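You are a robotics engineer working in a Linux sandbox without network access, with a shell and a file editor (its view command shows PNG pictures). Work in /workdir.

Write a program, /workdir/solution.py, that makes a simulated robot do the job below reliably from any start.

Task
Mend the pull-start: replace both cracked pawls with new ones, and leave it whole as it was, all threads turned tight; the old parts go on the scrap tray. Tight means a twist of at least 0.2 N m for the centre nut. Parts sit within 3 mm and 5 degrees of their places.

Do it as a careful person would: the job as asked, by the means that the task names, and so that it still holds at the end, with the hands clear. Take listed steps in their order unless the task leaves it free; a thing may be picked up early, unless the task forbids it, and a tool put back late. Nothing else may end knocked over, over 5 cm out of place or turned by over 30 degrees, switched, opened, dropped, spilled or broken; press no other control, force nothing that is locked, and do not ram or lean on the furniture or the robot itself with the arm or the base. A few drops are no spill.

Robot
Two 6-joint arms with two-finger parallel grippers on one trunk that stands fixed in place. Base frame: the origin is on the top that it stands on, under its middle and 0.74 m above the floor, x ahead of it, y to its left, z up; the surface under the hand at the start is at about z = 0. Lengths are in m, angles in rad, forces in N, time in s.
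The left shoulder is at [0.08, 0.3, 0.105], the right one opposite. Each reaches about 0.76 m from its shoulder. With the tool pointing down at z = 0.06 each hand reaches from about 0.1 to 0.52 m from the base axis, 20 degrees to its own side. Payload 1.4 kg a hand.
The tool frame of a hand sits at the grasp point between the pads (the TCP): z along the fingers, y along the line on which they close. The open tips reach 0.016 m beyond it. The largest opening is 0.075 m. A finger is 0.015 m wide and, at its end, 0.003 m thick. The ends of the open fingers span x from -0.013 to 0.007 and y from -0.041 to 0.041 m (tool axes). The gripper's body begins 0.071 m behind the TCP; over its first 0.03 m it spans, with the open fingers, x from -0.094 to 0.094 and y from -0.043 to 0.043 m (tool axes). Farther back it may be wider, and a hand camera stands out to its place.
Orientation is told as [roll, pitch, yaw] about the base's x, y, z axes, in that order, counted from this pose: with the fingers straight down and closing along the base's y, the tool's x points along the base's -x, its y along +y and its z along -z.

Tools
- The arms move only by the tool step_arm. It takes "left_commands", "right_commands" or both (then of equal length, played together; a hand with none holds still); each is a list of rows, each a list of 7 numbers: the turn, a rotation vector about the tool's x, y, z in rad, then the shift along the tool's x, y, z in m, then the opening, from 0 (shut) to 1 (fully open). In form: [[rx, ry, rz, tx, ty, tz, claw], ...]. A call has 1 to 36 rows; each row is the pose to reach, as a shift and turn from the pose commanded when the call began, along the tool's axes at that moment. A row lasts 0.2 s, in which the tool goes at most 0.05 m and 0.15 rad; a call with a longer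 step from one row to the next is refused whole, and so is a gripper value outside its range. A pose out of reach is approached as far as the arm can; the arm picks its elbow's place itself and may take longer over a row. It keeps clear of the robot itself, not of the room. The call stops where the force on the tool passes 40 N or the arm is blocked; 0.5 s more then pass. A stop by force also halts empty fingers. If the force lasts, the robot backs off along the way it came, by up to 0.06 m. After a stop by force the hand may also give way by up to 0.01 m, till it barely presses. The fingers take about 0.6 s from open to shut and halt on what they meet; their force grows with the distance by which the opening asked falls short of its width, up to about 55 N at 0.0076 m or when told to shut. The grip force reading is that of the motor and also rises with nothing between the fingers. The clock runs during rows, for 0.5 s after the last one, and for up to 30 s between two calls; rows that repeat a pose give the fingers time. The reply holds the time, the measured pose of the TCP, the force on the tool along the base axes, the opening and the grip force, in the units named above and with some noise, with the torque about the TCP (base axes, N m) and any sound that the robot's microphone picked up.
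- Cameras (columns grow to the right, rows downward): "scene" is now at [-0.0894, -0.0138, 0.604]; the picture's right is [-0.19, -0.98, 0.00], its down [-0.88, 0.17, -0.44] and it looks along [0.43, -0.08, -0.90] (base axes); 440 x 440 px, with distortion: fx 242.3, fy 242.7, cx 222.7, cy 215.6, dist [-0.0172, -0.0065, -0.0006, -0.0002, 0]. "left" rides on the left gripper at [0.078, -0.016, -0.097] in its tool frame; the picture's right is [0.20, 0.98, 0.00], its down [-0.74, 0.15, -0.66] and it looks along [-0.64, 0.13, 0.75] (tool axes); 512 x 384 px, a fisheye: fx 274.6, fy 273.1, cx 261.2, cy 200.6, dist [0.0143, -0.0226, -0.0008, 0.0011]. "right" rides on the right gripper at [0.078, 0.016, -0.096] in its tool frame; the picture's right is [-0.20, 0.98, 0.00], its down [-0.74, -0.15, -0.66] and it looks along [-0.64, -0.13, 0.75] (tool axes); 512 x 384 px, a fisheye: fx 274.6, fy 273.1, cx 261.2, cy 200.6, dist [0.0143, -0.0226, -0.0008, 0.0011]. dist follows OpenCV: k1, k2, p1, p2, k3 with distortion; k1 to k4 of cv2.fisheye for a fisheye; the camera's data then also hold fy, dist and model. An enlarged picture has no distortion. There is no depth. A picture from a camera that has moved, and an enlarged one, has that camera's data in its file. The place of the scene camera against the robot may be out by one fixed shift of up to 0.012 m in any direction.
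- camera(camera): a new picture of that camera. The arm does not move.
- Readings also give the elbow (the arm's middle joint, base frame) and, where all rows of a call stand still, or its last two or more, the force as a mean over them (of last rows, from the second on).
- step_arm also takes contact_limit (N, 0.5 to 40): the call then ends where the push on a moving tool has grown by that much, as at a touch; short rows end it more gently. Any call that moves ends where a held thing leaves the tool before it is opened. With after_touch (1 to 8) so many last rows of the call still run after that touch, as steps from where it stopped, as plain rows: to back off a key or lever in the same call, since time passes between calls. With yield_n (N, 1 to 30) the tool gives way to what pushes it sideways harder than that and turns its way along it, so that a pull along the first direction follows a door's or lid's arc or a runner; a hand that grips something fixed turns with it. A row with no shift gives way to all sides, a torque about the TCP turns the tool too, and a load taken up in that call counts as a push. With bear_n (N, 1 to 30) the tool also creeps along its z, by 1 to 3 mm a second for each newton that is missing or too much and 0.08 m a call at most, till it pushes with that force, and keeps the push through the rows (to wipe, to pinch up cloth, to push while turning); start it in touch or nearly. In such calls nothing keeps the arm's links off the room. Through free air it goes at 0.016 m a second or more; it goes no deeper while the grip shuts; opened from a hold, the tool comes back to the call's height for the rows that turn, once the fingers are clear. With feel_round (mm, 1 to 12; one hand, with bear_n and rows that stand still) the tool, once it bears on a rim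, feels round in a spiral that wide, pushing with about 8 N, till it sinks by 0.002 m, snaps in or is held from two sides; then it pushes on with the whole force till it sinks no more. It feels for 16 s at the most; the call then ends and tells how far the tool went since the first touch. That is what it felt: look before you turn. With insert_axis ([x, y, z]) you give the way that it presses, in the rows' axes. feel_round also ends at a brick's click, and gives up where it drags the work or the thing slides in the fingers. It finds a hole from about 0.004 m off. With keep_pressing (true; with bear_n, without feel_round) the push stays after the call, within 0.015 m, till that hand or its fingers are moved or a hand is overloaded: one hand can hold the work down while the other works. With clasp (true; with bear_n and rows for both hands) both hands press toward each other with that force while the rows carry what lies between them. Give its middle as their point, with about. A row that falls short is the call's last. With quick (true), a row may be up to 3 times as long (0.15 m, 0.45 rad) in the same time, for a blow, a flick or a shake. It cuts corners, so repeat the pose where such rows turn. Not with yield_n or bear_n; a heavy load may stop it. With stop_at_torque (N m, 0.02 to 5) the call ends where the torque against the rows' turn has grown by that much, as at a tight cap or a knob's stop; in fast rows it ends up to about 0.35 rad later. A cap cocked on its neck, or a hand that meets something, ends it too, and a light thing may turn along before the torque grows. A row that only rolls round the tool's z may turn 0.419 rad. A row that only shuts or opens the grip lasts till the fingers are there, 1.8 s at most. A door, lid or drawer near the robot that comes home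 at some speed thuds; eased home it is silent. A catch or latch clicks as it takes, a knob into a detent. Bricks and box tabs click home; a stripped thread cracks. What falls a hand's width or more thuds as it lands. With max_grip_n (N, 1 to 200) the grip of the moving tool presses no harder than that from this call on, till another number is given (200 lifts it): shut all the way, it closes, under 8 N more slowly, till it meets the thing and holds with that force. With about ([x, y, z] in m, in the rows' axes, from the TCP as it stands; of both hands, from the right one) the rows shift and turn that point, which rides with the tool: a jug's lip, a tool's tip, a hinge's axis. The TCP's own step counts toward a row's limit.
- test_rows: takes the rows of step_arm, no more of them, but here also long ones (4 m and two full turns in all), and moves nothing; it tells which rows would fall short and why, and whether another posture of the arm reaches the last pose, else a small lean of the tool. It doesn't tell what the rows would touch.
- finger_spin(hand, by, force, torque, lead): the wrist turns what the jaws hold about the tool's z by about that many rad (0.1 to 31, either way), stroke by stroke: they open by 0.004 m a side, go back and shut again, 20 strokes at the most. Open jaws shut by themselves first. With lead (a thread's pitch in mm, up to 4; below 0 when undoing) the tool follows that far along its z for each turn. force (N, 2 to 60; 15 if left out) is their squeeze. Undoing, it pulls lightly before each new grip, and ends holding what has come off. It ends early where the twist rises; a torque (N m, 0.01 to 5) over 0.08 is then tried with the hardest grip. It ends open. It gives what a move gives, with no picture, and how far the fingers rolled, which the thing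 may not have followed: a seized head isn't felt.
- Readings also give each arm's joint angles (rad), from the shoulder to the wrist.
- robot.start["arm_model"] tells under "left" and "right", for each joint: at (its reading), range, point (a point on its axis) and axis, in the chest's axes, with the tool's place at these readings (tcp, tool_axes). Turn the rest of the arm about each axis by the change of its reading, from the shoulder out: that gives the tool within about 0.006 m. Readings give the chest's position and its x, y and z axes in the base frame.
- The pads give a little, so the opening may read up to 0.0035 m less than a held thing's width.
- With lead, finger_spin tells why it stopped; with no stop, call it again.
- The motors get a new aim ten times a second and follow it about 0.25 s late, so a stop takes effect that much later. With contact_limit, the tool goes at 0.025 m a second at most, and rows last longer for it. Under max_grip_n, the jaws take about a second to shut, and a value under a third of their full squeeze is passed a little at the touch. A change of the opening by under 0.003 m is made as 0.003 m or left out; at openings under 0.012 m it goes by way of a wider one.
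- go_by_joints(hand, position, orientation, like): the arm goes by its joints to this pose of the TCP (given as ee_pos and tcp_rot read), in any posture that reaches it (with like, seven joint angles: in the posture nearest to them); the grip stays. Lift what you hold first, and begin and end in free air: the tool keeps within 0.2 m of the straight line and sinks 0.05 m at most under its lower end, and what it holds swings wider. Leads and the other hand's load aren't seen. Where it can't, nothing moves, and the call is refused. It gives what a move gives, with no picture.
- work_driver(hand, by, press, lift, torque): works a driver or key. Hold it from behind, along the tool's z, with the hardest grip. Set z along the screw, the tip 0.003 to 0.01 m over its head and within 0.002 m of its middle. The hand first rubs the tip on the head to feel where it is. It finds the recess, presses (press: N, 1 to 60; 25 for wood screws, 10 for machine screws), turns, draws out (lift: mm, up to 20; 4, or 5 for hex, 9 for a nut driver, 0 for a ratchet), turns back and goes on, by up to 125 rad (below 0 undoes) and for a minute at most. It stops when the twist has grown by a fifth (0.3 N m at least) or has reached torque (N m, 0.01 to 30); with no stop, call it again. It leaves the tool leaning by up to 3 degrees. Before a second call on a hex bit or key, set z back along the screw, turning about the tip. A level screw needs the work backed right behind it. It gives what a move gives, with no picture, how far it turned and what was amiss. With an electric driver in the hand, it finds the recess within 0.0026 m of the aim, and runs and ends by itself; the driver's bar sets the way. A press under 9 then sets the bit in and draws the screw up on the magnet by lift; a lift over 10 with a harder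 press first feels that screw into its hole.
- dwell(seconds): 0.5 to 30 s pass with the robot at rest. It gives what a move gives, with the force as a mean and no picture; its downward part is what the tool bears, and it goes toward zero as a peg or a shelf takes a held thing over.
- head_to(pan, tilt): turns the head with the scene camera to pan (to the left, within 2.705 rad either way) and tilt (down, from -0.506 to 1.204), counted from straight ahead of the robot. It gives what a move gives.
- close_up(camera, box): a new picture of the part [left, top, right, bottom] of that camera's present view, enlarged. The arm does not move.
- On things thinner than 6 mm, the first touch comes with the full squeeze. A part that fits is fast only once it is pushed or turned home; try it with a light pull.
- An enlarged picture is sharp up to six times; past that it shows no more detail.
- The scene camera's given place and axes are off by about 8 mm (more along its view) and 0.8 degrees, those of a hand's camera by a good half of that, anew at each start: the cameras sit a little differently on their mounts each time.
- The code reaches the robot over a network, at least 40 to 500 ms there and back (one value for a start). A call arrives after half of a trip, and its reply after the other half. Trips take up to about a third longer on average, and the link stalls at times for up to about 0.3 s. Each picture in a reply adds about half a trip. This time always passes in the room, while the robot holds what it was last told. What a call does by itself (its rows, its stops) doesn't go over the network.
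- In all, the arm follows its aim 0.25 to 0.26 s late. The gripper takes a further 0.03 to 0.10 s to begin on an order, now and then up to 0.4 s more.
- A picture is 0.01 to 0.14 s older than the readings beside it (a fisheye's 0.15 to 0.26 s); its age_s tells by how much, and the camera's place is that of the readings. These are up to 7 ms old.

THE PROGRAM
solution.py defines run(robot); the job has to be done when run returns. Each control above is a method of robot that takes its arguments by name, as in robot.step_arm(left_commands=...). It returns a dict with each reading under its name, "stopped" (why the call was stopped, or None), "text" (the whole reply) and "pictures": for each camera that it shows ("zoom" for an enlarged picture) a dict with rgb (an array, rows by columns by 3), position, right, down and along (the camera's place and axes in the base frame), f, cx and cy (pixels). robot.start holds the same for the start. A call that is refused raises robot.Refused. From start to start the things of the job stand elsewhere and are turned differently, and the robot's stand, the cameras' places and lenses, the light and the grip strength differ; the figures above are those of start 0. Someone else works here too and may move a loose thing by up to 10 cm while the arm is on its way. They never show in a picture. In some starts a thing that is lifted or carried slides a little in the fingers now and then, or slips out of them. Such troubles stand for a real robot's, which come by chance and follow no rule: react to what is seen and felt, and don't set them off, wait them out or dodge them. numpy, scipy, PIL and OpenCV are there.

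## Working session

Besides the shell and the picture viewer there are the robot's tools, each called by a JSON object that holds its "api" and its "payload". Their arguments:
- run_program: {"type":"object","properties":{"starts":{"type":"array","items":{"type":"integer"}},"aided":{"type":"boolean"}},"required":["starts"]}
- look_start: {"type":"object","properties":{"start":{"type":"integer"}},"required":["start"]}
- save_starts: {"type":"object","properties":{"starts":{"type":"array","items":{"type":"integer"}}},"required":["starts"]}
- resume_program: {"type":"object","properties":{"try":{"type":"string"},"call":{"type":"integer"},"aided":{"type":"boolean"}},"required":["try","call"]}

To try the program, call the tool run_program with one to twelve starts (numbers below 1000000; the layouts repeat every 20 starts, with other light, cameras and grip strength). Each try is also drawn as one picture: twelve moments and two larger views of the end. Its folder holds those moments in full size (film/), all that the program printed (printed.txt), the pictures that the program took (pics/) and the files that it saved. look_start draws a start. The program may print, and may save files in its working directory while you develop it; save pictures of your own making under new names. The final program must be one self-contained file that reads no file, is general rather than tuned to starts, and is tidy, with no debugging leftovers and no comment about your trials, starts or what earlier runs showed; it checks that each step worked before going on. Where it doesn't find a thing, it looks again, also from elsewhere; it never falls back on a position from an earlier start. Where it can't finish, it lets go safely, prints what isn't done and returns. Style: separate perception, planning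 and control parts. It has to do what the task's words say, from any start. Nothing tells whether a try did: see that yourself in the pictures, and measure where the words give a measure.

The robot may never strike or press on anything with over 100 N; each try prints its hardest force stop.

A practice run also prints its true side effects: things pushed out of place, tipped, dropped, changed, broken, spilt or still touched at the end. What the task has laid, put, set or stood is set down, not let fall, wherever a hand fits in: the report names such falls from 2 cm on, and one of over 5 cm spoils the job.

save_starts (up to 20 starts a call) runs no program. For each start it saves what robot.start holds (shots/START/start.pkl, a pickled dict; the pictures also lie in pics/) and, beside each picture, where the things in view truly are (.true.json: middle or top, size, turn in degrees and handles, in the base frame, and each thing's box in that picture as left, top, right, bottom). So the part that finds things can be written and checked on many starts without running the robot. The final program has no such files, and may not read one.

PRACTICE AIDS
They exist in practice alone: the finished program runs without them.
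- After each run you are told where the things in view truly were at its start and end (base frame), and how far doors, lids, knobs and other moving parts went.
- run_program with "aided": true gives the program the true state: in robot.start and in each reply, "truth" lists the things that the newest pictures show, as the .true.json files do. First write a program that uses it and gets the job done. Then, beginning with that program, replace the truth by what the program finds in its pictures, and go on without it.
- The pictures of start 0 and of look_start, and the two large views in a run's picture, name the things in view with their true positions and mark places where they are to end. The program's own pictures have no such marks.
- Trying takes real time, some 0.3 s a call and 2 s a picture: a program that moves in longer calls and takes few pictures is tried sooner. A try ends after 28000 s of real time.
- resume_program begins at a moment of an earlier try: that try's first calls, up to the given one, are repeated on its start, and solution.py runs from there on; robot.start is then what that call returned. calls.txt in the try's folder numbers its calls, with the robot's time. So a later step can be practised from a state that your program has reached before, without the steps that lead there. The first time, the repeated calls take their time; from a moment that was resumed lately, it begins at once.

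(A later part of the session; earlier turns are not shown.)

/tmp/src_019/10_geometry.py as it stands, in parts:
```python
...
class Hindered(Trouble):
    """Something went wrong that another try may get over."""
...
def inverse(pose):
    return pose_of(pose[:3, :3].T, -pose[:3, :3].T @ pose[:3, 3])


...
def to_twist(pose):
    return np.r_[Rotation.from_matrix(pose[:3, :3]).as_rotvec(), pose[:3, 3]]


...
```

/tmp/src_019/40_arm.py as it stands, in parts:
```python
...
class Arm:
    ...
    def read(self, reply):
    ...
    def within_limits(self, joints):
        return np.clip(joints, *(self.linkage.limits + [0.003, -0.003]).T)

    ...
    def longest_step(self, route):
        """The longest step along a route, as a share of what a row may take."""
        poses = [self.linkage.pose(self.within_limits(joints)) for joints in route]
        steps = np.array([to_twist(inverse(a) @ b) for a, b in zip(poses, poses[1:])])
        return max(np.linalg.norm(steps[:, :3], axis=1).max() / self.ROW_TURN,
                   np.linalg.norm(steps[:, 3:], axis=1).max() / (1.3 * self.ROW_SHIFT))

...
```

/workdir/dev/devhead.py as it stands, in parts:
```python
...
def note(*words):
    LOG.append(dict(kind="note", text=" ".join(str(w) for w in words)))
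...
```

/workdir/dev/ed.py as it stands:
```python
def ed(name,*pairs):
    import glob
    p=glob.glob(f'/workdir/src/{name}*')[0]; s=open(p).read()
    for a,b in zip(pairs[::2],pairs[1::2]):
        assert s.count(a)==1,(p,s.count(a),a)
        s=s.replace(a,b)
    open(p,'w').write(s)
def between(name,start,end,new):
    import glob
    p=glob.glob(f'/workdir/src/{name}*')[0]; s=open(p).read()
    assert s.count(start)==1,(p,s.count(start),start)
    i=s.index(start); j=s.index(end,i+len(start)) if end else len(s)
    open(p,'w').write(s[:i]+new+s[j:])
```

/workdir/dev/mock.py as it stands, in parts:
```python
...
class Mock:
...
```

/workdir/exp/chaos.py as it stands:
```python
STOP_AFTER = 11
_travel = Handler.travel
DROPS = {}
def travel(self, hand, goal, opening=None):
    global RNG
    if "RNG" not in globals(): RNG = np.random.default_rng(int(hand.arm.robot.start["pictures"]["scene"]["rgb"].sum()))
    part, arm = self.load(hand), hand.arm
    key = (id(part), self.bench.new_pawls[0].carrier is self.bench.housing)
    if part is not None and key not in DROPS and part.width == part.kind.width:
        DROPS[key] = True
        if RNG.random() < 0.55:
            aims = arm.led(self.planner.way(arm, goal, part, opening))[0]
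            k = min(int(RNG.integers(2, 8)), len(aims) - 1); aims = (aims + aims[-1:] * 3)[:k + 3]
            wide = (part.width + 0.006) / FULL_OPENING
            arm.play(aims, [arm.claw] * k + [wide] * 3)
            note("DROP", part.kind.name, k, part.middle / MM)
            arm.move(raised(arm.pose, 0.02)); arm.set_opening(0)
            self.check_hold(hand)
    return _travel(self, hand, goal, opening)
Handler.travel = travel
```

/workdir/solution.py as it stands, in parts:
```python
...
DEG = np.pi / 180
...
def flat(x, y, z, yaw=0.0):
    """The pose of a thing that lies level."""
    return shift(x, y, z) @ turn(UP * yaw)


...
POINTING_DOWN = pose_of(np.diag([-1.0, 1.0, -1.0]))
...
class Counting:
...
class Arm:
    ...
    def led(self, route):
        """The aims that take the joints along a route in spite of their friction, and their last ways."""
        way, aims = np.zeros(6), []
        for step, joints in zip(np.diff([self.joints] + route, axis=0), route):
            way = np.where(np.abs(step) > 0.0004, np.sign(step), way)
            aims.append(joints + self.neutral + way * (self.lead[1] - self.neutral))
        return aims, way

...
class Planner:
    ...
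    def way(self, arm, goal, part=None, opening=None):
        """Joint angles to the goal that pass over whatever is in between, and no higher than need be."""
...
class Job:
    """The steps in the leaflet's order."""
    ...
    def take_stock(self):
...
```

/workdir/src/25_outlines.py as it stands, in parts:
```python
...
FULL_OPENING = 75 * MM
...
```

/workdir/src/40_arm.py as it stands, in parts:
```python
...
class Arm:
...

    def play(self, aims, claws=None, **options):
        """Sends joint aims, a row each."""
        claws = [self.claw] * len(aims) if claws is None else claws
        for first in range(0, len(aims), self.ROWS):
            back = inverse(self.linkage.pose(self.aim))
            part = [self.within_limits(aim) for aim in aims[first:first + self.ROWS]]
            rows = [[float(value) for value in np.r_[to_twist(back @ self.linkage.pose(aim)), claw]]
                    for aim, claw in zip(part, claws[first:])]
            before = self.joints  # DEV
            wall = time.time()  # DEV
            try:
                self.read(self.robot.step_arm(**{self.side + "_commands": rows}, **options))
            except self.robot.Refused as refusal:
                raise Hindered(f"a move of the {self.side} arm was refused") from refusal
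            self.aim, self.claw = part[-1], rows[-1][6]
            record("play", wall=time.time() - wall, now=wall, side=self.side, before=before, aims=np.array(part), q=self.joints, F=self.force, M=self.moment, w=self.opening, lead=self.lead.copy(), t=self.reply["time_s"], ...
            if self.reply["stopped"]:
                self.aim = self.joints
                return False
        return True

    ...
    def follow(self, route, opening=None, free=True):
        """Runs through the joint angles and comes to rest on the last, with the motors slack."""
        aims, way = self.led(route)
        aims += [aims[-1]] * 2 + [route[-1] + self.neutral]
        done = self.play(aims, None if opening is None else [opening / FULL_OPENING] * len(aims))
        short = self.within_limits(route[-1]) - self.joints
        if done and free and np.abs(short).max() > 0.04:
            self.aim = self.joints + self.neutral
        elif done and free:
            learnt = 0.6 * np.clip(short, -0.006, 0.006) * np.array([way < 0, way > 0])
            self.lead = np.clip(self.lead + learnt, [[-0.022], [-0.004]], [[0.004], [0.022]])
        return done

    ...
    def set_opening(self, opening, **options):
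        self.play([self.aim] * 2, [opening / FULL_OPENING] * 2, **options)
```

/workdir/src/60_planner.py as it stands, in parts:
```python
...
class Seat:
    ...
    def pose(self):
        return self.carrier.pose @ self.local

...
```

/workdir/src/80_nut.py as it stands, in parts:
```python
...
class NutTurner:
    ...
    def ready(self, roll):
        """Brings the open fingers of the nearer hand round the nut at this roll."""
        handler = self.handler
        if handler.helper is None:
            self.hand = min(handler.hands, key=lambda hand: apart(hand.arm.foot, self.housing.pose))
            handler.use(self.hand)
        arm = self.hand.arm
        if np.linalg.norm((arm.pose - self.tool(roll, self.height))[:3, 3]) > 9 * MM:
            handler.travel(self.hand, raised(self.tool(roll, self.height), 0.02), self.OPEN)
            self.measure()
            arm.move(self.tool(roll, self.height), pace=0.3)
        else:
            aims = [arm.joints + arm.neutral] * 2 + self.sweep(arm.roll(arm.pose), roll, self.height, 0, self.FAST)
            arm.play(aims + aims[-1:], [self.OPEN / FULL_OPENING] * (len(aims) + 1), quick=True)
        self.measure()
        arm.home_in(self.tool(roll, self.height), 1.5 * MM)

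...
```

```bash
cd /workdir; cat > /tmp/e.py <<'EOF'
exec(open('/workdir/dev/ed.py').read())
ed('40',
'''        claws = [self.claw] * len(aims) if claws is None else claws
        for first in range(0, len(aims), self.ROWS):
            back = inverse(self.linkage.pose(self.aim))
            part = [self.within_limits(aim) for aim in aims[first:first + self.ROWS]]
            rows = [[float(value) for value in np.r_[to_twist(back @ self.linkage.pose(aim)), claw]]
                    for aim, claw in zip(part, claws[first:])]
''',
'''        claw = self.claw if opening is None else opening / FULL_OPENING
        aims = self.in_short_steps(aims, 3.6 if options.get("quick") else 1.2)
        for first in range(0, len(aims), self.ROWS):
            back, part = inverse(self.linkage.pose(self.aim)), aims[first:first + self.ROWS]
            rows = [[float(value) for value in np.r_[to_twist(back @ self.linkage.pose(aim)), claw]] for aim in part]
''',
'''    def play(self, aims, claws=None, **options):''',
'''    def in_short_steps(self, aims, longest):
        """The aims within the joints' limits, with more between those that are too far apart for one row."""
        steps = [self.aim]
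        for aim in map(self.within_limits, aims):
            last, count = steps[-1], 1
            while self.longest_step(np.linspace(last, aim, count + 1)) > longest:
                count += 1
            if count > 1: note("   split", count, len(steps))  # DEV
            steps.extend(np.linspace(last, aim, count + 1)[1:])
        return steps[1:]

    def play(self, aims, opening=None, **options):''',
'''raise Hindered(f"a move of the {self.side} arm was refused") from refusal''',
'''raise Hindered(f"a move of the {self.side} arm was refused ({refusal})") from refusal''',
'''self.aim, self.claw = part[-1], rows[-1][6]''','''self.aim, self.claw = part[-1], claw''',
'''        done = self.play(aims, None if opening is None else [opening / FULL_OPENING] * len(aims))''',
'''        done = self.play(aims, opening)''',
'''self.play([self.aim] * 2, [opening / FULL_OPENING] * 2, **options)''','''self.play([self.aim] * 2, opening, **options)''')
ed('80','''arm.play(aims + aims[-1:], [self.OPEN / FULL_OPENING] * (len(aims) + 1), quick=True)''','''arm.play(aims + aims[-1:], self.OPEN, quick=True)''')
EOF
python3 /tmp/e.py; cat dev/build.py; cat dev/mock.py | head -150
```

```text
"""build.py [experiment.py] | build.py --final"""
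import sys,glob,re
def source(dev=True,upto='99'):
    parts=[open(f).read() for f in sorted(glob.glob('/workdir/src/*.py')) if f.split('/')[-1][:2]<=upto]
    if dev: parts.insert(1,open('/workdir/dev/devhead.py').read())
    s=''.join(parts)
    if not dev: s=''.join(l for l in s.splitlines(True) if not l.rstrip().endswith('# DEV'))
    return s
if __name__=='__main__':
    args=sys.argv[1:]
    if '--final' in args: s=source(False)
    else:
        s=source(); calls=0
        if '--resume' in args:
            i=args.index('--resume'); run,step=args[i+1],int(args[i+2]); del args[i:i+3]
            import pickle
            snap=[e for e in pickle.load(open(f'/workdir/runs/{run}/log.pkl','rb'))['log'] if e['kind']=='snapshot' and e['number']==step][0]
            s=s.replace('    job = Job(robot)\n','    job = None\n')+f"\nRESUME = ({step}, {snap['state']!r})\n"; calls=snap['call']; print('resume',run,'at call',calls)
        s+=''.join('\n\n'+open(f).read() for f in args)
        s+=f"""

_run = run
def run(robot):
    robot = Counting(robot, {calls})
    try:
        _run(robot)
    finally:
        note("== END call", robot.calls, "t", robot.t, time.strftime("%H:%M:%S"))
        dump(robot)
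"""
    compile(s,'solution.py','exec'); open('/workdir/solution.py','w').write(s); print(len(s.splitlines()),'lines')
"""Kinematic stand-in: no pictures, no contact.  Checks planning, row limits and control flow."""
exec(open('/workdir/dev/env.py').read())
import json
class Refused(Exception): pass
class Mock:
    Refused=Refused
    def __init__(s,n):
        s.start=pickle.load(open(f'/workdir/shots/{n}/start.pkl','rb')); s.T=json.load(open(glob.glob(f'/workdir/shots/{n}/pics/*scene*.true.json')[0]))
        s.T=s.T if isinstance(s.T,list) else s.T['things']
        s.arms={k:Arm(Fake(s.start),k) for k in ('left','right')}; s.q={k:a.joints.copy() for k,a in s.arms.items()}; s.w={k:0.075 for k in s.q}; s.t=0; s.low=9; s.job=None; s.strokes=0; s.worst=(9,None)
    def step_arm(s,quick=False,stop_at_torque=None,max_grip_n=None,**cmd):
        (key,rows),=cmd.items(); side=key.split('_')[0]; L=s.arms[side].linkage; p0=L.pose(s.q[side]); prev=p0; stopped=None
        assert 1<=len(rows)<=36
        b=s.job.bench
        for r in rows:
            p=p0@from_twist(np.array(r[:6])); d=to_twist(inverse(prev)@p); k=3 if quick else 1
            if np.linalg.norm(d[:3])>0.15*k or np.linalg.norm(d[3:])>0.05*k or not 0<=r[6]<=1: raise Refused(f'row {dm(d)}')
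            q=L.solve(p,s.q[side]); assert q is not None and L.margin(q)>-1e-3,(q,); s.q[side]=q; prev=p; s.t+=0.2
        s.t+=0.8; w=rows[-1][6]*0.075
        tool=s.job.arms[side=='right'].calibration.pose(s.q[side]); M=0
        if b:
            tip=carry(tool,(0,0,TIP))
            for th in b.things:
                if th.kind.width and np.linalg.norm(carry(th.pose,th.kind.core)-tip)<0.007 or th.carrier is s.job.arms[side=='right']: w=max(w,th.width-0.001)
            if abs(apart(shift(*tip),b.housing.pose)-0.0833)<0.003 and abs(tip[2]-0.0206)<0.003: w=max(w,0.0205)
            if s.job.handler and s.job.handler.helper: s.strokes+=1; M=max(0,s.strokes-25)*0.05
        s.w[side]=w; out=dict(time_s=s.t,stopped=stopped,text='')
        for k in s.q:
            p=s.arms[k].linkage.pose(s.q[k]); out[k+'_ee_pos']=p[:3,3]; out[k+'_tcp_rot']=Rotation.from_matrix((p@POINTING_DOWN)[:3,:3]).as_euler('xyz')
            out[k+'_joint angles']=np.insert(s.q[k],2,0); out[k+'_grip_width']=s.w[k]; out[k+'_ft_force']=np.zeros(3); out[k+'_moment']=np.array([0,0,M])
        return out
def truth(s,name): return [flat(t['centre'][0],t['centre'][1],t['foot_top_z'][0],t['yaw']*DEG) if not t['tilt'] else s.job.bench.resting(NEW_PAWL,np.array(t['centre'])+[0.0015,0,0],t['yaw']*DEG) for t in s.T if name in t['name']]
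Head.find_housing=lambda s: flat(*truth(M,'centre nut')[0][:2,3],0)
Head.find=lambda s,bench,kind,near,known: iter(truth(M,'tray' if kind is TRAY else 'white'))
Hand.look=lambda s: True
Hand.find_fingers=lambda *a: True
Hand.take=Hand.enlarge=lambda *a: None
def _loc(s,t): s.bench.put(t,t.pose)
Hand.locate=_loc
Hand.measure_held=lambda s,p: True
NutTurner.measure=lambda s: None
NutTurner.comes_off=lambda s: s.nut.pose[2,3]>0.0795
_init=Job.__init__
def init(s,r): _init(s,r); M.job=s
Job.__init__=init
_ai=Arm.__init__
def ai(s,*a): _ai(s,*a); s.lead*=0.05
Arm.__init__=ai
dump=lambda r:None
if sys.argv[1]=='chaos':
    sys.argv.pop(1); exec(open('/workdir/exp/chaos.py').read()); _find=Head.find; R2=np.random.default_rng(1)
    def find(s,bench,kind,near,known):
        if M.job.handler is None: return _find(s,bench,kind,near,known)
        p=near@turned_about(kind.core,ALONG*np.pi/2*R2.choice([1,-1]) if kind is NEW_PAWL else ACROSS*(0 if kind is OLD_PAWL else 0.35 if kind is RETAINER else 0.7))
        c=lowest_corner(kind,p); return iter([raised(p,bench.floor(c)[0]-c[2])])
    Head.find=find
    _so=Arm.set_opening
    def so(s,o,**k):
        _so(s,o,**k)
        if sys._getframe(1).f_code.co_name=='travel': s.opening=o
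    Arm.set_opening=so
for n in map(int,sys.argv[1:]):
    M=Mock(n); LOG.clear(); globals().get('DROPS',{}).clear(); t=time.process_time(); R=Counting(M); run(R)
    print(n,'sim',round(M.t),'calls',R.calls,'cpu',round(time.process_time()-t),' '.join(''.join(w[0] for w in e['text'].split()[1:2])+e['text'].split('[')[0].split()[-3][0].upper()+e['text'].split('[')[0].split()[-2]+('' if 'True' in e['text'] else '~') for e in LOG if e['kind']=='note' and e['text'].startswith('leg')))
    if len(sys.argv)==2: print('\n'.join(e['text'] for e in LOG if e['kind']=='note' and not e['text'].startswith(('   home','roll','   lower'))))
```

```bash
cd /workdir; python3 dev/mock.py 208 3 12 2>&1 | cut -c1-250; cat > /tmp/dbg2.py <<'EOF'
import sys; sys.argv=['x','chaosno']
exec(open('/workdir/dev/mock.py').read().split("if sys.argv[1]=='chaos':")[0])
M=Mock(208); R=Counting(M); job=Job(R); job.take_stock()
arm=job.handler.hands[0].arm; x,y=job.bench.housing.pose[:2,3]
rng=np.random.default_rng(0); a=[];b=[]
for k in range(100):
    dx,dy=rng.normal(size=2)*0.008
    arm.joints=M.q['left']+rng.normal(size=6)*0.015; arm.aim=M.q['left']; arm.lead=np.outer([-1, 1], [0.006, 0.007, 0.007, 0.007, 0.005, 0.008])
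    route=job.handler.planner.way(arm,flat(x-0.025+dx,y+0.16+dy,0.125,-15*DEG)@POINTING_DOWN,None,0.045)
    aims,_=arm.led(route); a.append(arm.longest_step([arm.aim]+aims)); b.append(arm.longest_step([arm.aim]+arm.in_short_steps(aims,1.2)))
print(max(a),np.mean(np.array(a)>1.25),max(b))
EOF
python3 /tmp/dbg2.py; python3 dev/build.py --final; awk 'length>120' solution.py | wc -l; grep -n "DEV\|note(\|record(" solution.py | head; cp solution.py /tmp/final_022.py; rm -rf /tmp/src_022; cp -r src /tmp/src_022
```

```text
Both pawls are replaced and the nut is tight.
208 sim 687 calls 252 cpu 27 wL0.26 rL0.29 cL0.19 cL0.15 nL0.2~ nL0.2 nL0.27 rL0.29 wL0.26 nL0.22
Both pawls are replaced and the nut is tight.
3 sim 721 calls 258 cpu 33 wL0.23 rL0.23 cR0.15 cR0.12 nR0.15~ nL0.15 nR0.27~ nL0.26 rL0.23 wL0.23 nL0.23
Both pawls are replaced and the nut is tight.
12 sim 753 calls 271 cpu 32 wL0.25 rL0.28 cR0.15 cL0.24~ cR0.26 nR0.26~ nL0.26 nR0.26~ nL0.26 rL0.28 wL0.25 nL0.23
1.6418991766388396 0.38 1.1011584650644435
2314 lines
0
```

{"api": "run_program", "payload": {"starts": [228,230,231,233,234,235,236,238,239,248,221,222]}}

```text
start 228: the program ran to its end; ended at 655 s after 415 calls; force stops 0; side effects: none; picture: runs/022_start228/film.png
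truly, at the start (base frame, m): white pawl middle [0.148, -0.127, 0.017], turned -46.0 degrees; white pawl middle [0.238, -0.058, 0.017], turned 12.0 degrees; pawl retainer middle [0.265, 0.1, 0.059], turned -90.0 degrees; centre nut middle [0.265, 0.1, 0.079], turned -90.0 degrees; cracked pawl middle [0.236, 0.086, 0.047], turned -105.0 degrees; cracked pawl middle [0.294, 0.114, 0.047], turned 75.0 degrees; scrap tray middle [0.363, -0.094, 0.024], turned 142.0 degrees; blue t-shirt middle [0.326, -0.417, 0.05], its own corners (two of the hem, then the upper outer ends) [[0.369, -0.318, 0.006], [0.35, -0.35, 0.005], [0.286, -0.32, 0.034], [0.301, -0.32, 0.008]], the middle of its top edge [0.305, -0.475, 0.082], 12% lying open; washing basket middle [0.32, -0.42, 0.045], turned 0.0 degrees; pull-start job board middle [0.3, 0.1, 0.005], turned -90.0 degrees; pull-start middle [0.291, 0.1, 0.046], turned -90.0 degrees; pull-start leaflet middle [0.577, 0.066, 0.133], turned -90.0 degrees
truly, at the end (base frame, m): white pawl middle [0.237, 0.096, 0.047], turned -117.0 degrees; white pawl middle [0.299, 0.111, 0.047], turned 63.0 degrees; pawl retainer middle [0.268, 0.103, 0.059], turned -101.0 degrees; friction washer middle [0.268, 0.103, 0.068], turned -102.0 degrees; centre nut middle [0.268, 0.104, 0.079], turned 167.0 degrees; cracked pawl middle [0.343, -0.08, 0.021], turned -38.0 degrees; cracked pawl middle [0.382, -0.108, 0.021], turned 142.0 degrees; scrap tray middle [0.363, -0.094, 0.024], turned 142.0 degrees; blue t-shirt middle [0.326, -0.417, 0.05], its own corners (two of the hem, then the upper outer ends) [[0.369, -0.318, 0.006], [0.35, -0.35, 0.005], [0.286, -0.32, 0.034], [0.301, -0.32, 0.008]], the middle of its top edge [0.305, -0.475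, 0.082], 12% lying open; washing basket middle [0.32, -0.42, 0.045], turned 0.0 degrees; pull-start middle [0.294, 0.098, 0.046], turned -102.0 degrees; pull-start job board middle [0.3, 0.1, 0.005], turned -90.0 degrees; pull-start leaflet middle [0.577, 0.066, 0.133], turned -90.0 degrees
Both pawls are replaced and the nut is tight.

start 230: the program ran to its end; ended at 790 s after 395 calls; force stops 0; side effects: none; picture: runs/022_start230/film.png
truly, at the start (base frame, m): white pawl middle [0.219, -0.137, 0.017], turned -40.0 degrees; white pawl middle [0.274, -0.063, 0.017], turned -105.0 degrees; pawl retainer middle [0.265, 0.1, 0.059], turned -90.0 degrees; centre nut middle [0.265, 0.1, 0.079], turned -90.0 degrees; cracked pawl middle [0.236, 0.086, 0.047], turned -105.0 degrees; cracked pawl middle [0.294, 0.114, 0.047], turned 75.0 degrees; scrap tray middle [0.366, -0.099, 0.024], turned 103.0 degrees; blue t-shirt middle [0.326, -0.417, 0.05], its own corners (two of the hem, then the upper outer ends) [[0.369, -0.318, 0.006], [0.35, -0.35, 0.005], [0.286, -0.32, 0.034], [0.301, -0.32, 0.008]], the middle of its top edge [0.305, -0.475, 0.082], 12% lying open; washing basket middle [0.32, -0.42, 0.045], turned 0.0 degrees; pull-start job board middle [0.3, 0.1, 0.005], turned -90.0 degrees; pull-start middle [0.291, 0.1, 0.046], turned -90.0 degrees; pull-start leaflet middle [0.577, 0.037, 0.133], turned -91.0 degrees
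truly, at the end (base frame, m): white pawl middle [0.303, 0.107, 0.047], turned 66.0 degrees; white pawl middle [0.242, 0.089, 0.047], turned -114.0 degrees; pawl retainer middle [0.273, 0.097, 0.059], turned -99.0 degrees; friction washer middle [0.273, 0.098, 0.068], turned -100.0 degrees; centre nut middle [0.273, 0.098, 0.079], turned -56.0 degrees; cracked pawl middle [0.371, -0.117, 0.021], turned -165.0 degrees; cracked pawl middle [0.362, -0.075, 0.021], turned 58.0 degrees; scrap tray middle [0.364, -0.091, 0.024], turned 103.0 degrees; blue t-shirt middle [0.326, -0.417, 0.05], its own corners (two of the hem, then the upper outer ends) [[0.369, -0.318, 0.006], [0.35, -0.35, 0.005], [0.286, -0.32, 0.034], [0.301, -0.32, 0.008]], the middle of its top edge [0.305, -0.475, 0.082], 12% lying open; washing basket middle [0.32, -0.42, 0.045], turned 0.0 degrees; pull-start middle [0.298, 0.093, 0.046], turned -99.0 degrees; pull-start job board middle [0.3, 0.1, 0.005], turned -90.0 degrees; pull-start leaflet middle [0.577, 0.037, 0.133], turned -91.0 degrees
Both pawls are replaced and the nut is tight.

start 231: the program ran to its end; ended at 1210 s after 537 calls; force stops 0; side effects: recoil case was pushed out of place; picture: runs/022_start231/film.png
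truly, at the start (base frame, m): white pawl middle [0.151, -0.099, 0.017], turned -76.0 degrees; white pawl middle [0.235, -0.103, 0.017], turned -39.0 degrees; pawl retainer middle [0.265, 0.1, 0.059], turned -90.0 degrees; centre nut middle [0.265, 0.1, 0.079], turned -90.0 degrees; cracked pawl middle [0.236, 0.086, 0.047], turned -105.0 degrees; cracked pawl middle [0.294, 0.114, 0.047], turned 75.0 degrees; scrap tray middle [0.411, -0.118, 0.024], turned -106.0 degrees; blue t-shirt middle [0.326, -0.417, 0.05], its own corners (two of the hem, then the upper outer ends) [[0.369, -0.318, 0.006], [0.35, -0.35, 0.005], [0.286, -0.32, 0.034], [0.301, -0.32, 0.008]], the middle of its top edge [0.305, -0.475, 0.082], 12% lying open; washing basket middle [0.32, -0.42, 0.045], turned 0.0 degrees; pull-start job board middle [0.3, 0.1, 0.005], turned -90.0 degrees; pull-start middle [0.291, 0.1, 0.046], turned -90.0 degrees; pull-start leaflet middle [0.58, 0.1, 0.133], turned -90.0 degrees
truly, at the end (base frame, m): white pawl middle [0.252, 0.16, 0.047], turned -117.0 degrees; white pawl middle [0.314, 0.176, 0.047], turned 64.0 degrees; pawl retainer middle [0.283, 0.168, 0.059], turned -112.0 degrees; friction washer middle [0.283, 0.168, 0.068], turned -101.0 degrees; centre nut middle [0.283, 0.168, 0.079], turned -132.0 degrees; cracked pawl middle [0.406, -0.144, 0.021], turned 28.0 degrees; cracked pawl middle [0.417, -0.096, 0.021], turned 119.0 degrees; scrap tray middle [0.411, -0.118, 0.024], turned -106.0 degrees; blue t-shirt middle [0.326, -0.417, 0.05], its own corners (two of the hem, then the upper outer ends) [[0.369, -0.318, 0.006], [0.35, -0.35, 0.005], [0.286, -0.32, 0.034], [0.301, -0.32, 0.008]], the middle of its top edge [0.305, -0.475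, 0.082], 12% lying open; washing basket middle [0.32, -0.42, 0.045], turned 0.0 degrees; pull-start middle [0.308, 0.163, 0.046], turned -101.0 degrees; pull-start job board middle [0.3, 0.1, 0.005], turned -90.0 degrees; pull-start leaflet middle [0.58, 0.1, 0.133], turned -90.0 degrees
The nut slipped out of the left hand.
The retainer slipped out of the left hand.
Both pawls are replaced and the nut is tight.

start 233: the program ran to its end; ended at 734 s after 419 calls; force stops 0; side effects: none; picture: runs/022_start233/film.png
truly, at the start (base frame, m): white pawl middle [0.171, -0.062, 0.017], turned -46.0 degrees; white pawl middle [0.25, -0.099, 0.017], turned -43.0 degrees; pawl retainer middle [0.265, 0.1, 0.059], turned -90.0 degrees; centre nut middle [0.265, 0.1, 0.079], turned -90.0 degrees; cracked pawl middle [0.236, 0.086, 0.047], turned -105.0 degrees; cracked pawl middle [0.294, 0.114, 0.047], turned 75.0 degrees; scrap tray middle [0.375, -0.105, 0.024], turned -90.0 degrees; blue t-shirt middle [0.326, -0.417, 0.05], its own corners (two of the hem, then the upper outer ends) [[0.369, -0.318, 0.006], [0.35, -0.35, 0.005], [0.286, -0.32, 0.034], [0.301, -0.32, 0.008]], the middle of its top edge [0.305, -0.475, 0.082], 12% lying open; washing basket middle [0.32, -0.42, 0.045], turned 0.0 degrees; pull-start job board middle [0.3, 0.1, 0.005], turned -90.0 degrees; pull-start middle [0.291, 0.1, 0.046], turned -90.0 degrees; pull-start leaflet middle [0.582, 0.059, 0.133], turned -92.0 degrees
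truly, at the end (base frame, m): white pawl middle [0.242, 0.087, 0.047], turned -114.0 degrees; white pawl middle [0.303, 0.105, 0.047], turned 66.0 degrees; pawl retainer middle [0.272, 0.097, 0.059], turned -99.0 degrees; friction washer middle [0.272, 0.096, 0.068], turned -97.0 degrees; centre nut middle [0.272, 0.096, 0.079], turned -56.0 degrees; cracked pawl middle [0.375, -0.079, 0.021], turned -135.0 degrees; cracked pawl middle [0.383, -0.133, 0.021], turned 135.0 degrees; scrap tray middle [0.375, -0.105, 0.024], turned -90.0 degrees; blue t-shirt middle [0.326, -0.417, 0.05], its own corners (two of the hem, then the upper outer ends) [[0.369, -0.318, 0.006], [0.35, -0.35, 0.005], [0.286, -0.32, 0.034], [0.301, -0.32, 0.008]], the middle of its top edge [0.305, -0.475, 0.082], 12% lying open; washing basket middle [0.32, -0.42, 0.045], turned 0.0 degrees; pull-start middle [0.298, 0.092, 0.046], turned -99.0 degrees; pull-start job board middle [0.3, 0.1, 0.005], turned -90.0 degrees; pull-start leaflet middle [0.582, 0.059, 0.133], turned -92.0 degrees
Both pawls are replaced and the nut is tight.

start 234: the program ran to its end; ended at 1029 s after 511 calls; force stops 0; side effects: none; picture: runs/022_start234/film.png
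truly, at the start (base frame, m): white pawl middle [0.284, -0.026, 0.017], turned 8.0 degrees; white pawl middle [0.184, -0.116, 0.017], turned -73.0 degrees; pawl retainer middle [0.265, 0.1, 0.059], turned -90.0 degrees; centre nut middle [0.265, 0.1, 0.079], turned -90.0 degrees; cracked pawl middle [0.236, 0.086, 0.047], turned -105.0 degrees; cracked pawl middle [0.294, 0.114, 0.047], turned 75.0 degrees; scrap tray middle [0.375, -0.105, 0.024], turned -90.0 degrees; blue t-shirt middle [0.326, -0.417, 0.05], its own corners (two of the hem, then the upper outer ends) [[0.369, -0.318, 0.006], [0.35, -0.35, 0.005], [0.286, -0.32, 0.034], [0.301, -0.32, 0.008]], the middle of its top edge [0.305, -0.475, 0.082], 12% lying open; washing basket middle [0.32, -0.42, 0.045], turned 0.0 degrees; pull-start leaflet middle [0.573, 0.116, 0.133], turned -92.0 degrees; pull-start job board middle [0.3, 0.1, 0.005], turned -90.0 degrees; pull-start middle [0.291, 0.1, 0.046], turned -90.0 degrees
truly, at the end (base frame, m): white pawl middle [0.24, 0.094, 0.047], turned -113.0 degrees; white pawl middle [0.302, 0.112, 0.047], turned 66.0 degrees; pawl retainer middle [0.271, 0.103, 0.059], turned -92.0 degrees; friction washer middle [0.271, 0.103, 0.068], turned -98.0 degrees; centre nut middle [0.271, 0.103, 0.079], turned -58.0 degrees; cracked pawl middle [0.375, -0.079, 0.021], turned -135.0 degrees; cracked pawl middle [0.374, -0.13, 0.021], turned 135.0 degrees; scrap tray middle [0.375, -0.105, 0.024], turned -90.0 degrees; blue t-shirt middle [0.326, -0.417, 0.05], its own corners (two of the hem, then the upper outer ends) [[0.369, -0.318, 0.006], [0.35, -0.35, 0.005], [0.286, -0.32, 0.034], [0.301, -0.32, 0.008]], the middle of its top edge [0.305, -0.475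, 0.082], 12% lying open; washing basket middle [0.32, -0.42, 0.045], turned 0.0 degrees; pull-start middle [0.297, 0.099, 0.046], turned -98.0 degrees; pull-start job board middle [0.3, 0.1, 0.005], turned -90.0 degrees; pull-start leaflet middle [0.573, 0.116, 0.133], turned -92.0 degrees
The nut slipped out of the left hand.
The retainer slipped out of the left hand.
The retainer slipped out of the left hand.
Both pawls are replaced and the nut is tight.

start 235: the program ran to its end; ended at 609 s after 380 calls; force stops 0; side effects: none; picture: runs/022_start235/film.png
truly, at the start (base frame, m): white pawl middle [0.207, -0.126, 0.017], turned -168.0 degrees; white pawl middle [0.121, -0.033, 0.006], turned -63.0 degrees; pawl retainer middle [0.265, 0.1, 0.059], turned -90.0 degrees; centre nut middle [0.265, 0.1, 0.079], turned -90.0 degrees; cracked pawl middle [0.236, 0.086, 0.047], turned -105.0 degrees; cracked pawl middle [0.294, 0.114, 0.047], turned 75.0 degrees; scrap tray middle [0.325, -0.104, 0.024], turned 152.0 degrees; blue t-shirt middle [0.326, -0.417, 0.05], its own corners (two of the hem, then the upper outer ends) [[0.369, -0.318, 0.006], [0.35, -0.35, 0.005], [0.286, -0.32, 0.034], [0.301, -0.32, 0.008]], the middle of its top edge [0.305, -0.475, 0.082], 12% lying open; washing basket middle [0.32, -0.42, 0.045], turned 0.0 degrees; pull-start job board middle [0.3, 0.1, 0.005], turned -90.0 degrees; pull-start middle [0.291, 0.1, 0.046], turned -90.0 degrees; pull-start leaflet middle [0.576, 0.114, 0.133], turned -89.0 degrees
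truly, at the end (base frame, m): white pawl middle [0.297, 0.11, 0.047], turned 68.0 degrees; white pawl middle [0.237, 0.089, 0.047], turned -112.0 degrees; pawl retainer middle [0.266, 0.099, 0.059], turned -97.0 degrees; friction washer middle [0.266, 0.099, 0.068], turned -95.0 degrees; centre nut middle [0.267, 0.099, 0.079], turned -54.0 degrees; cracked pawl middle [0.302, -0.094, 0.021], turned -73.0 degrees; cracked pawl middle [0.346, -0.116, 0.021], turned 108.0 degrees; scrap tray middle [0.325, -0.104, 0.024], turned 152.0 degrees; blue t-shirt middle [0.326, -0.417, 0.05], its own corners (two of the hem, then the upper outer ends) [[0.369, -0.318, 0.006], [0.35, -0.35, 0.005], [0.286, -0.32, 0.034], [0.301, -0.32, 0.008]], the middle of its top edge [0.305, -0.475, 0.082], 12% lying open; washing basket middle [0.32, -0.42, 0.045], turned 0.0 degrees; pull-start middle [0.293, 0.096, 0.046], turned -97.0 degrees; pull-start job board middle [0.3, 0.1, 0.005], turned -90.0 degrees; pull-start leaflet middle [0.576, 0.114, 0.133], turned -89.0 degrees
Both pawls are replaced and the nut is tight.

start 236: the program ran to its end; ended at 754 s after 391 calls; force stops 0; side effects: none; picture: runs/022_start236/film.png
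truly, at the start (base frame, m): white pawl middle [0.204, -0.075, 0.017], turned 26.0 degrees; white pawl middle [0.062, -0.088, 0.006], turned -65.0 degrees; pawl retainer middle [0.265, 0.1, 0.059], turned -90.0 degrees; friction washer middle [0.265, 0.1, 0.068], turned -90.0 degrees; centre nut middle [0.265, 0.1, 0.079], turned -90.0 degrees; cracked pawl middle [0.236, 0.086, 0.047], turned -105.0 degrees; cracked pawl middle [0.294, 0.114, 0.047], turned 75.0 degrees; scrap tray middle [0.375, -0.105, 0.024], turned -90.0 degrees; blue t-shirt middle [0.326, -0.417, 0.05], its own corners (two of the hem, then the upper outer ends) [[0.369, -0.318, 0.006], [0.35, -0.35, 0.005], [0.286, -0.32, 0.034], [0.301, -0.32, 0.008]], the middle of its top edge [0.305, -0.475, 0.082], 12% lying open; washing basket middle [0.32, -0.42, 0.045], turned 0.0 degrees; pull-start job board middle [0.3, 0.1, 0.005], turned -90.0 degrees; pull-start middle [0.291, 0.1, 0.046], turned -90.0 degrees; pull-start leaflet middle [0.575, 0.069, 0.133], turned -88.0 degrees
truly, at the end (base frame, m): white pawl middle [0.303, 0.107, 0.047], turned 66.0 degrees; white pawl middle [0.242, 0.088, 0.047], turned -114.0 degrees; pawl retainer middle [0.273, 0.097, 0.059], turned -99.0 degrees; friction washer middle [0.273, 0.098, 0.068], turned -99.0 degrees; centre nut middle [0.273, 0.098, 0.079], turned -55.0 degrees; cracked pawl middle [0.374, -0.078, 0.021], turned -135.0 degrees; cracked pawl middle [0.372, -0.13, 0.021], turned 135.0 degrees; scrap tray middle [0.375, -0.105, 0.024], turned -90.0 degrees; blue t-shirt middle [0.326, -0.417, 0.05], its own corners (two of the hem, then the upper outer ends) [[0.369, -0.318, 0.006], [0.35, -0.35, 0.005], [0.286, -0.32, 0.034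], [0.301, -0.32, 0.008]], the middle of its top edge [0.305, -0.475, 0.082], 12% lying open; washing basket middle [0.32, -0.42, 0.045], turned 0.0 degrees; pull-start middle [0.298, 0.094, 0.046], turned -99.0 degrees; pull-start job board middle [0.3, 0.1, 0.005], turned -90.0 degrees; pull-start leaflet middle [0.575, 0.069, 0.133], turned -88.0 degrees
Both pawls are replaced and the nut is tight.

start 238: the program ran to its end; ended at 683 s after 371 calls; force stops 0; side effects: none; picture: runs/022_start238/film.png
truly, at the start (base frame, m): white pawl middle [0.178, -0.033, 0.017], turned 178.0 degrees; white pawl middle [0.169, 0.004, 0.017], turned -160.0 degrees; pawl retainer middle [0.265, 0.15, 0.059], turned -90.0 degrees; centre nut middle [0.265, 0.15, 0.079], turned -90.0 degrees; cracked pawl middle [0.236, 0.136, 0.047], turned -105.0 degrees; cracked pawl middle [0.294, 0.164, 0.047], turned 75.0 degrees; scrap tray middle [0.335, -0.066, 0.024], turned -111.0 degrees; blue t-shirt middle [0.326, -0.367, 0.05], its own corners (two of the hem, then the upper outer ends) [[0.369, -0.268, 0.006], [0.35, -0.3, 0.005], [0.286, -0.27, 0.035], [0.301, -0.27, 0.008]], the middle of its top edge [0.304, -0.426, 0.082], 12% lying open; washing basket middle [0.32, -0.37, 0.045], turned 0.0 degrees; pull-start job board middle [0.3, 0.15, 0.005], turned -90.0 degrees; pull-start middle [0.291, 0.15, 0.046], turned -90.0 degrees; pull-start leaflet middle [0.58, 0.15, 0.133], turned -90.0 degrees
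truly, at the end (base frame, m): white pawl middle [0.241, 0.14, 0.047], turned -115.0 degrees; white pawl middle [0.303, 0.157, 0.047], turned 64.0 degrees; pawl retainer middle [0.272, 0.148, 0.059], turned -100.0 degrees; friction washer middle [0.271, 0.148, 0.068], turned -100.0 degrees; centre nut middle [0.272, 0.148, 0.079], turned -70.0 degrees; cracked pawl middle [0.343, -0.044, 0.021], turned -67.0 degrees; cracked pawl middle [0.325, -0.091, 0.021], turned -67.0 degrees; scrap tray middle [0.335, -0.066, 0.024], turned -111.0 degrees; blue t-shirt middle [0.326, -0.367, 0.05], its own corners (two of the hem, then the upper outer ends) [[0.369, -0.268, 0.006], [0.35, -0.3, 0.005], [0.286, -0.27, 0.034], [0.301, -0.27, 0.008]], the middle of its top edge [0.305, -0.426, 0.082], 12% lying open; washing basket middle [0.32, -0.37, 0.045], turned 0.0 degrees; pull-start middle [0.297, 0.144, 0.046], turned -101.0 degrees; pull-start job board middle [0.3, 0.15, 0.005], turned -90.0 degrees; pull-start leaflet middle [0.58, 0.15, 0.133], turned -90.0 degrees
Both pawls are replaced and the nut is tight.

start 239: the program ran to its end; ended at 618 s after 386 calls; force stops 0; side effects: none; picture: runs/022_start239/film.png
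truly, at the start (base frame, m): white pawl middle [0.165, -0.058, 0.017], turned -32.0 degrees; white pawl middle [0.218, -0.029, 0.017], turned -43.0 degrees; pawl retainer middle [0.265, 0.1, 0.059], turned -90.0 degrees; centre nut middle [0.265, 0.1, 0.079], turned -90.0 degrees; cracked pawl middle [0.236, 0.086, 0.047], turned -105.0 degrees; cracked pawl middle [0.294, 0.114, 0.047], turned 75.0 degrees; scrap tray middle [0.375, -0.105, 0.024], turned -90.0 degrees; blue t-shirt middle [0.326, -0.417, 0.05], its own corners (two of the hem, then the upper outer ends) [[0.369, -0.318, 0.006], [0.35, -0.35, 0.005], [0.286, -0.32, 0.034], [0.301, -0.32, 0.008]], the middle of its top edge [0.305, -0.475, 0.082], 12% lying open; washing basket middle [0.32, -0.42, 0.045], turned 0.0 degrees; pull-start job board middle [0.3, 0.1, 0.005], turned -90.0 degrees; pull-start leaflet middle [0.578, 0.125, 0.133], turned -91.0 degrees; pull-start middle [0.291, 0.1, 0.046], turned -90.0 degrees
truly, at the end (base frame, m): white pawl middle [0.299, 0.112, 0.047], turned 64.0 degrees; white pawl middle [0.238, 0.094, 0.047], turned -115.0 degrees; pawl retainer middle [0.269, 0.103, 0.059], turned -100.0 degrees; friction washer middle [0.269, 0.103, 0.068], turned -100.0 degrees; centre nut middle [0.269, 0.103, 0.079], turned -55.0 degrees; cracked pawl middle [0.378, -0.083, 0.021], turned -46.0 degrees; cracked pawl middle [0.373, -0.13, 0.021], turned 135.0 degrees; scrap tray middle [0.375, -0.105, 0.024], turned -90.0 degrees; blue t-shirt middle [0.326, -0.417, 0.05], its own corners (two of the hem, then the upper outer ends) [[0.369, -0.318, 0.006], [0.35, -0.35, 0.005], [0.286, -0.32, 0.034], [0.301, -0.32, 0.008]], the middle of its top edge [0.305, -0.475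, 0.082], 12% lying open; washing basket middle [0.32, -0.42, 0.045], turned 0.0 degrees; pull-start middle [0.295, 0.099, 0.046], turned -100.0 degrees; pull-start job board middle [0.3, 0.1, 0.005], turned -90.0 degrees; pull-start leaflet middle [0.578, 0.125, 0.133], turned -91.0 degrees
Both pawls are replaced and the nut is tight.

start 248: the program ran to its end; ended at 609 s after 396 calls; force stops 0; side effects: none; picture: runs/022_start248/film.png
truly, at the start (base frame, m): white pawl middle [0.148, -0.127, 0.017], turned -46.0 degrees; white pawl middle [0.238, -0.058, 0.017], turned 12.0 degrees; pawl retainer middle [0.265, 0.1, 0.059], turned -90.0 degrees; friction washer middle [0.265, 0.1, 0.068], turned -90.0 degrees; centre nut middle [0.265, 0.1, 0.079], turned -90.0 degrees; cracked pawl middle [0.236, 0.086, 0.047], turned -105.0 degrees; cracked pawl middle [0.294, 0.114, 0.047], turned 75.0 degrees; scrap tray middle [0.363, -0.094, 0.024], turned 142.0 degrees; blue t-shirt middle [0.326, -0.417, 0.05], its own corners (two of the hem, then the upper outer ends) [[0.369, -0.318, 0.006], [0.35, -0.35, 0.005], [0.286, -0.32, 0.034], [0.301, -0.32, 0.008]], the middle of its top edge [0.305, -0.475, 0.082], 12% lying open; washing basket middle [0.32, -0.42, 0.045], turned 0.0 degrees; pull-start job board middle [0.3, 0.1, 0.005], turned -90.0 degrees; pull-start middle [0.291, 0.1, 0.046], turned -90.0 degrees; pull-start leaflet middle [0.577, 0.066, 0.133], turned -90.0 degrees
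truly, at the end (base frame, m): white pawl middle [0.235, 0.096, 0.047], turned -113.0 degrees; white pawl middle [0.296, 0.115, 0.047], turned 67.0 degrees; pawl retainer middle [0.266, 0.105, 0.059], turned -97.0 degrees; friction washer middle [0.265, 0.105, 0.068], turned -96.0 degrees; centre nut middle [0.266, 0.105, 0.079], turned 177.0 degrees; cracked pawl middle [0.344, -0.08, 0.021], turned -38.0 degrees; cracked pawl middle [0.384, -0.11, 0.021], turned 142.0 degrees; scrap tray middle [0.363, -0.094, 0.024], turned 142.0 degrees; blue t-shirt middle [0.326, -0.417, 0.05], its own corners (two of the hem, then the upper outer ends) [[0.369, -0.318, 0.006], [0.35, -0.35, 0.005], [0.286, -0.32, 0.034], [0.301, -0.32, 0.008]], the middle of its top edge [0.305, -0.475, 0.082], 12% lying open; washing basket middle [0.32, -0.42, 0.045], turned 0.0 degrees; pull-start middle [0.292, 0.102, 0.046], turned -98.0 degrees; pull-start job board middle [0.3, 0.1, 0.005], turned -90.0 degrees; pull-start leaflet middle [0.577, 0.066, 0.133], turned -90.0 degrees
Both pawls are replaced and the nut is tight.

start 221: the program ran to its end; ended at 647 s after 389 calls; force stops 0; side effects: none; picture: runs/022_start221/film.png
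truly, at the start (base frame, m): white pawl middle [0.191, -0.127, 0.017], turned 5.0 degrees; white pawl middle [0.272, -0.137, 0.017], turned -106.0 degrees; pawl retainer middle [0.265, 0.1, 0.059], turned -90.0 degrees; centre nut middle [0.265, 0.1, 0.079], turned -90.0 degrees; cracked pawl middle [0.236, 0.086, 0.047], turned -105.0 degrees; cracked pawl middle [0.294, 0.114, 0.047], turned 75.0 degrees; scrap tray middle [0.383, -0.112, 0.024], turned 178.0 degrees; blue t-shirt middle [0.326, -0.417, 0.05], its own corners (two of the hem, then the upper outer ends) [[0.369, -0.318, 0.006], [0.35, -0.35, 0.005], [0.286, -0.32, 0.034], [0.301, -0.32, 0.008]], the middle of its top edge [0.305, -0.475, 0.082], 12% lying open; washing basket middle [0.32, -0.42, 0.045], turned 0.0 degrees; pull-start job board middle [0.3, 0.1, 0.005], turned -90.0 degrees; pull-start middle [0.291, 0.1, 0.046], turned -90.0 degrees; pull-start leaflet middle [0.586, 0.114, 0.133], turned -91.0 degrees
truly, at the end (base frame, m): white pawl middle [0.301, 0.109, 0.047], turned 63.0 degrees; white pawl middle [0.239, 0.093, 0.047], turned -117.0 degrees; pawl retainer middle [0.27, 0.101, 0.059], turned -100.0 degrees; friction washer middle [0.271, 0.102, 0.068], turned -101.0 degrees; centre nut middle [0.27, 0.101, 0.079], turned -58.0 degrees; cracked pawl middle [0.357, -0.11, 0.021], turned -137.0 degrees; cracked pawl middle [0.405, -0.113, 0.021], turned 132.0 degrees; scrap tray middle [0.383, -0.112, 0.024], turned 178.0 degrees; blue t-shirt middle [0.326, -0.417, 0.05], its own corners (two of the hem, then the upper outer ends) [[0.369, -0.318, 0.006], [0.35, -0.35, 0.005], [0.286, -0.32, 0.034], [0.301, -0.32, 0.008]], the middle of its top edge [0.305, -0.475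, 0.082], 12% lying open; washing basket middle [0.32, -0.42, 0.045], turned 0.0 degrees; pull-start middle [0.296, 0.096, 0.046], turned -101.0 degrees; pull-start job board middle [0.3, 0.1, 0.005], turned -90.0 degrees; pull-start leaflet middle [0.586, 0.114, 0.133], turned -91.0 degrees
Both pawls are replaced and the nut is tight.

start 222: the program ran to its end; ended at 666 s after 395 calls; force stops 0; side effects: none; picture: runs/022_start222/film.png
truly, at the start (base frame, m): white pawl middle [0.16, -0.026, 0.017], turned -49.0 degrees; white pawl middle [0.166, -0.073, 0.017], turned 176.0 degrees; pawl retainer middle [0.265, 0.15, 0.059], turned -90.0 degrees; friction washer middle [0.265, 0.15, 0.068], turned -90.0 degrees; centre nut middle [0.265, 0.15, 0.079], turned -90.0 degrees; cracked pawl middle [0.236, 0.136, 0.047], turned -105.0 degrees; cracked pawl middle [0.294, 0.164, 0.047], turned 75.0 degrees; scrap tray middle [0.382, -0.046, 0.024], turned 45.0 degrees; blue t-shirt middle [0.326, -0.367, 0.05], its own corners (two of the hem, then the upper outer ends) [[0.369, -0.268, 0.006], [0.35, -0.3, 0.005], [0.286, -0.27, 0.035], [0.301, -0.27, 0.008]], the middle of its top edge [0.304, -0.426, 0.082], 12% lying open; washing basket middle [0.32, -0.37, 0.045], turned 0.0 degrees; pull-start job board middle [0.3, 0.15, 0.005], turned -90.0 degrees; pull-start middle [0.291, 0.15, 0.046], turned -90.0 degrees; pull-start leaflet middle [0.584, 0.147, 0.133], turned -92.0 degrees
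truly, at the end (base frame, m): white pawl middle [0.298, 0.16, 0.047], turned 66.0 degrees; white pawl middle [0.237, 0.141, 0.047], turned -114.0 degrees; pawl retainer middle [0.268, 0.151, 0.059], turned -98.0 degrees; friction washer middle [0.268, 0.15, 0.068], turned -99.0 degrees; centre nut middle [0.268, 0.151, 0.079], turned -68.0 degrees; cracked pawl middle [0.4, -0.029, 0.021], turned -45.0 degrees; cracked pawl middle [0.365, -0.063, 0.021], turned -45.0 degrees; scrap tray middle [0.382, -0.046, 0.024], turned 45.0 degrees; blue t-shirt middle [0.326, -0.367, 0.05], its own corners (two of the hem, then the upper outer ends) [[0.369, -0.268, 0.006], [0.35, -0.3, 0.005], [0.286, -0.27, 0.034], [0.301, -0.27, 0.008]], the middle of its top edge [0.304, -0.425, 0.082], 12% lying open; washing basket middle [0.32, -0.37, 0.045], turned 0.0 degrees; pull-start middle [0.294, 0.147, 0.046], turned -99.0 degrees; pull-start job board middle [0.3, 0.15, 0.005], turned -90.0 degrees; pull-start leaflet middle [0.584, 0.147, 0.133], turned -92.0 degrees
Both pawls are replaced and the nut is tight.
```

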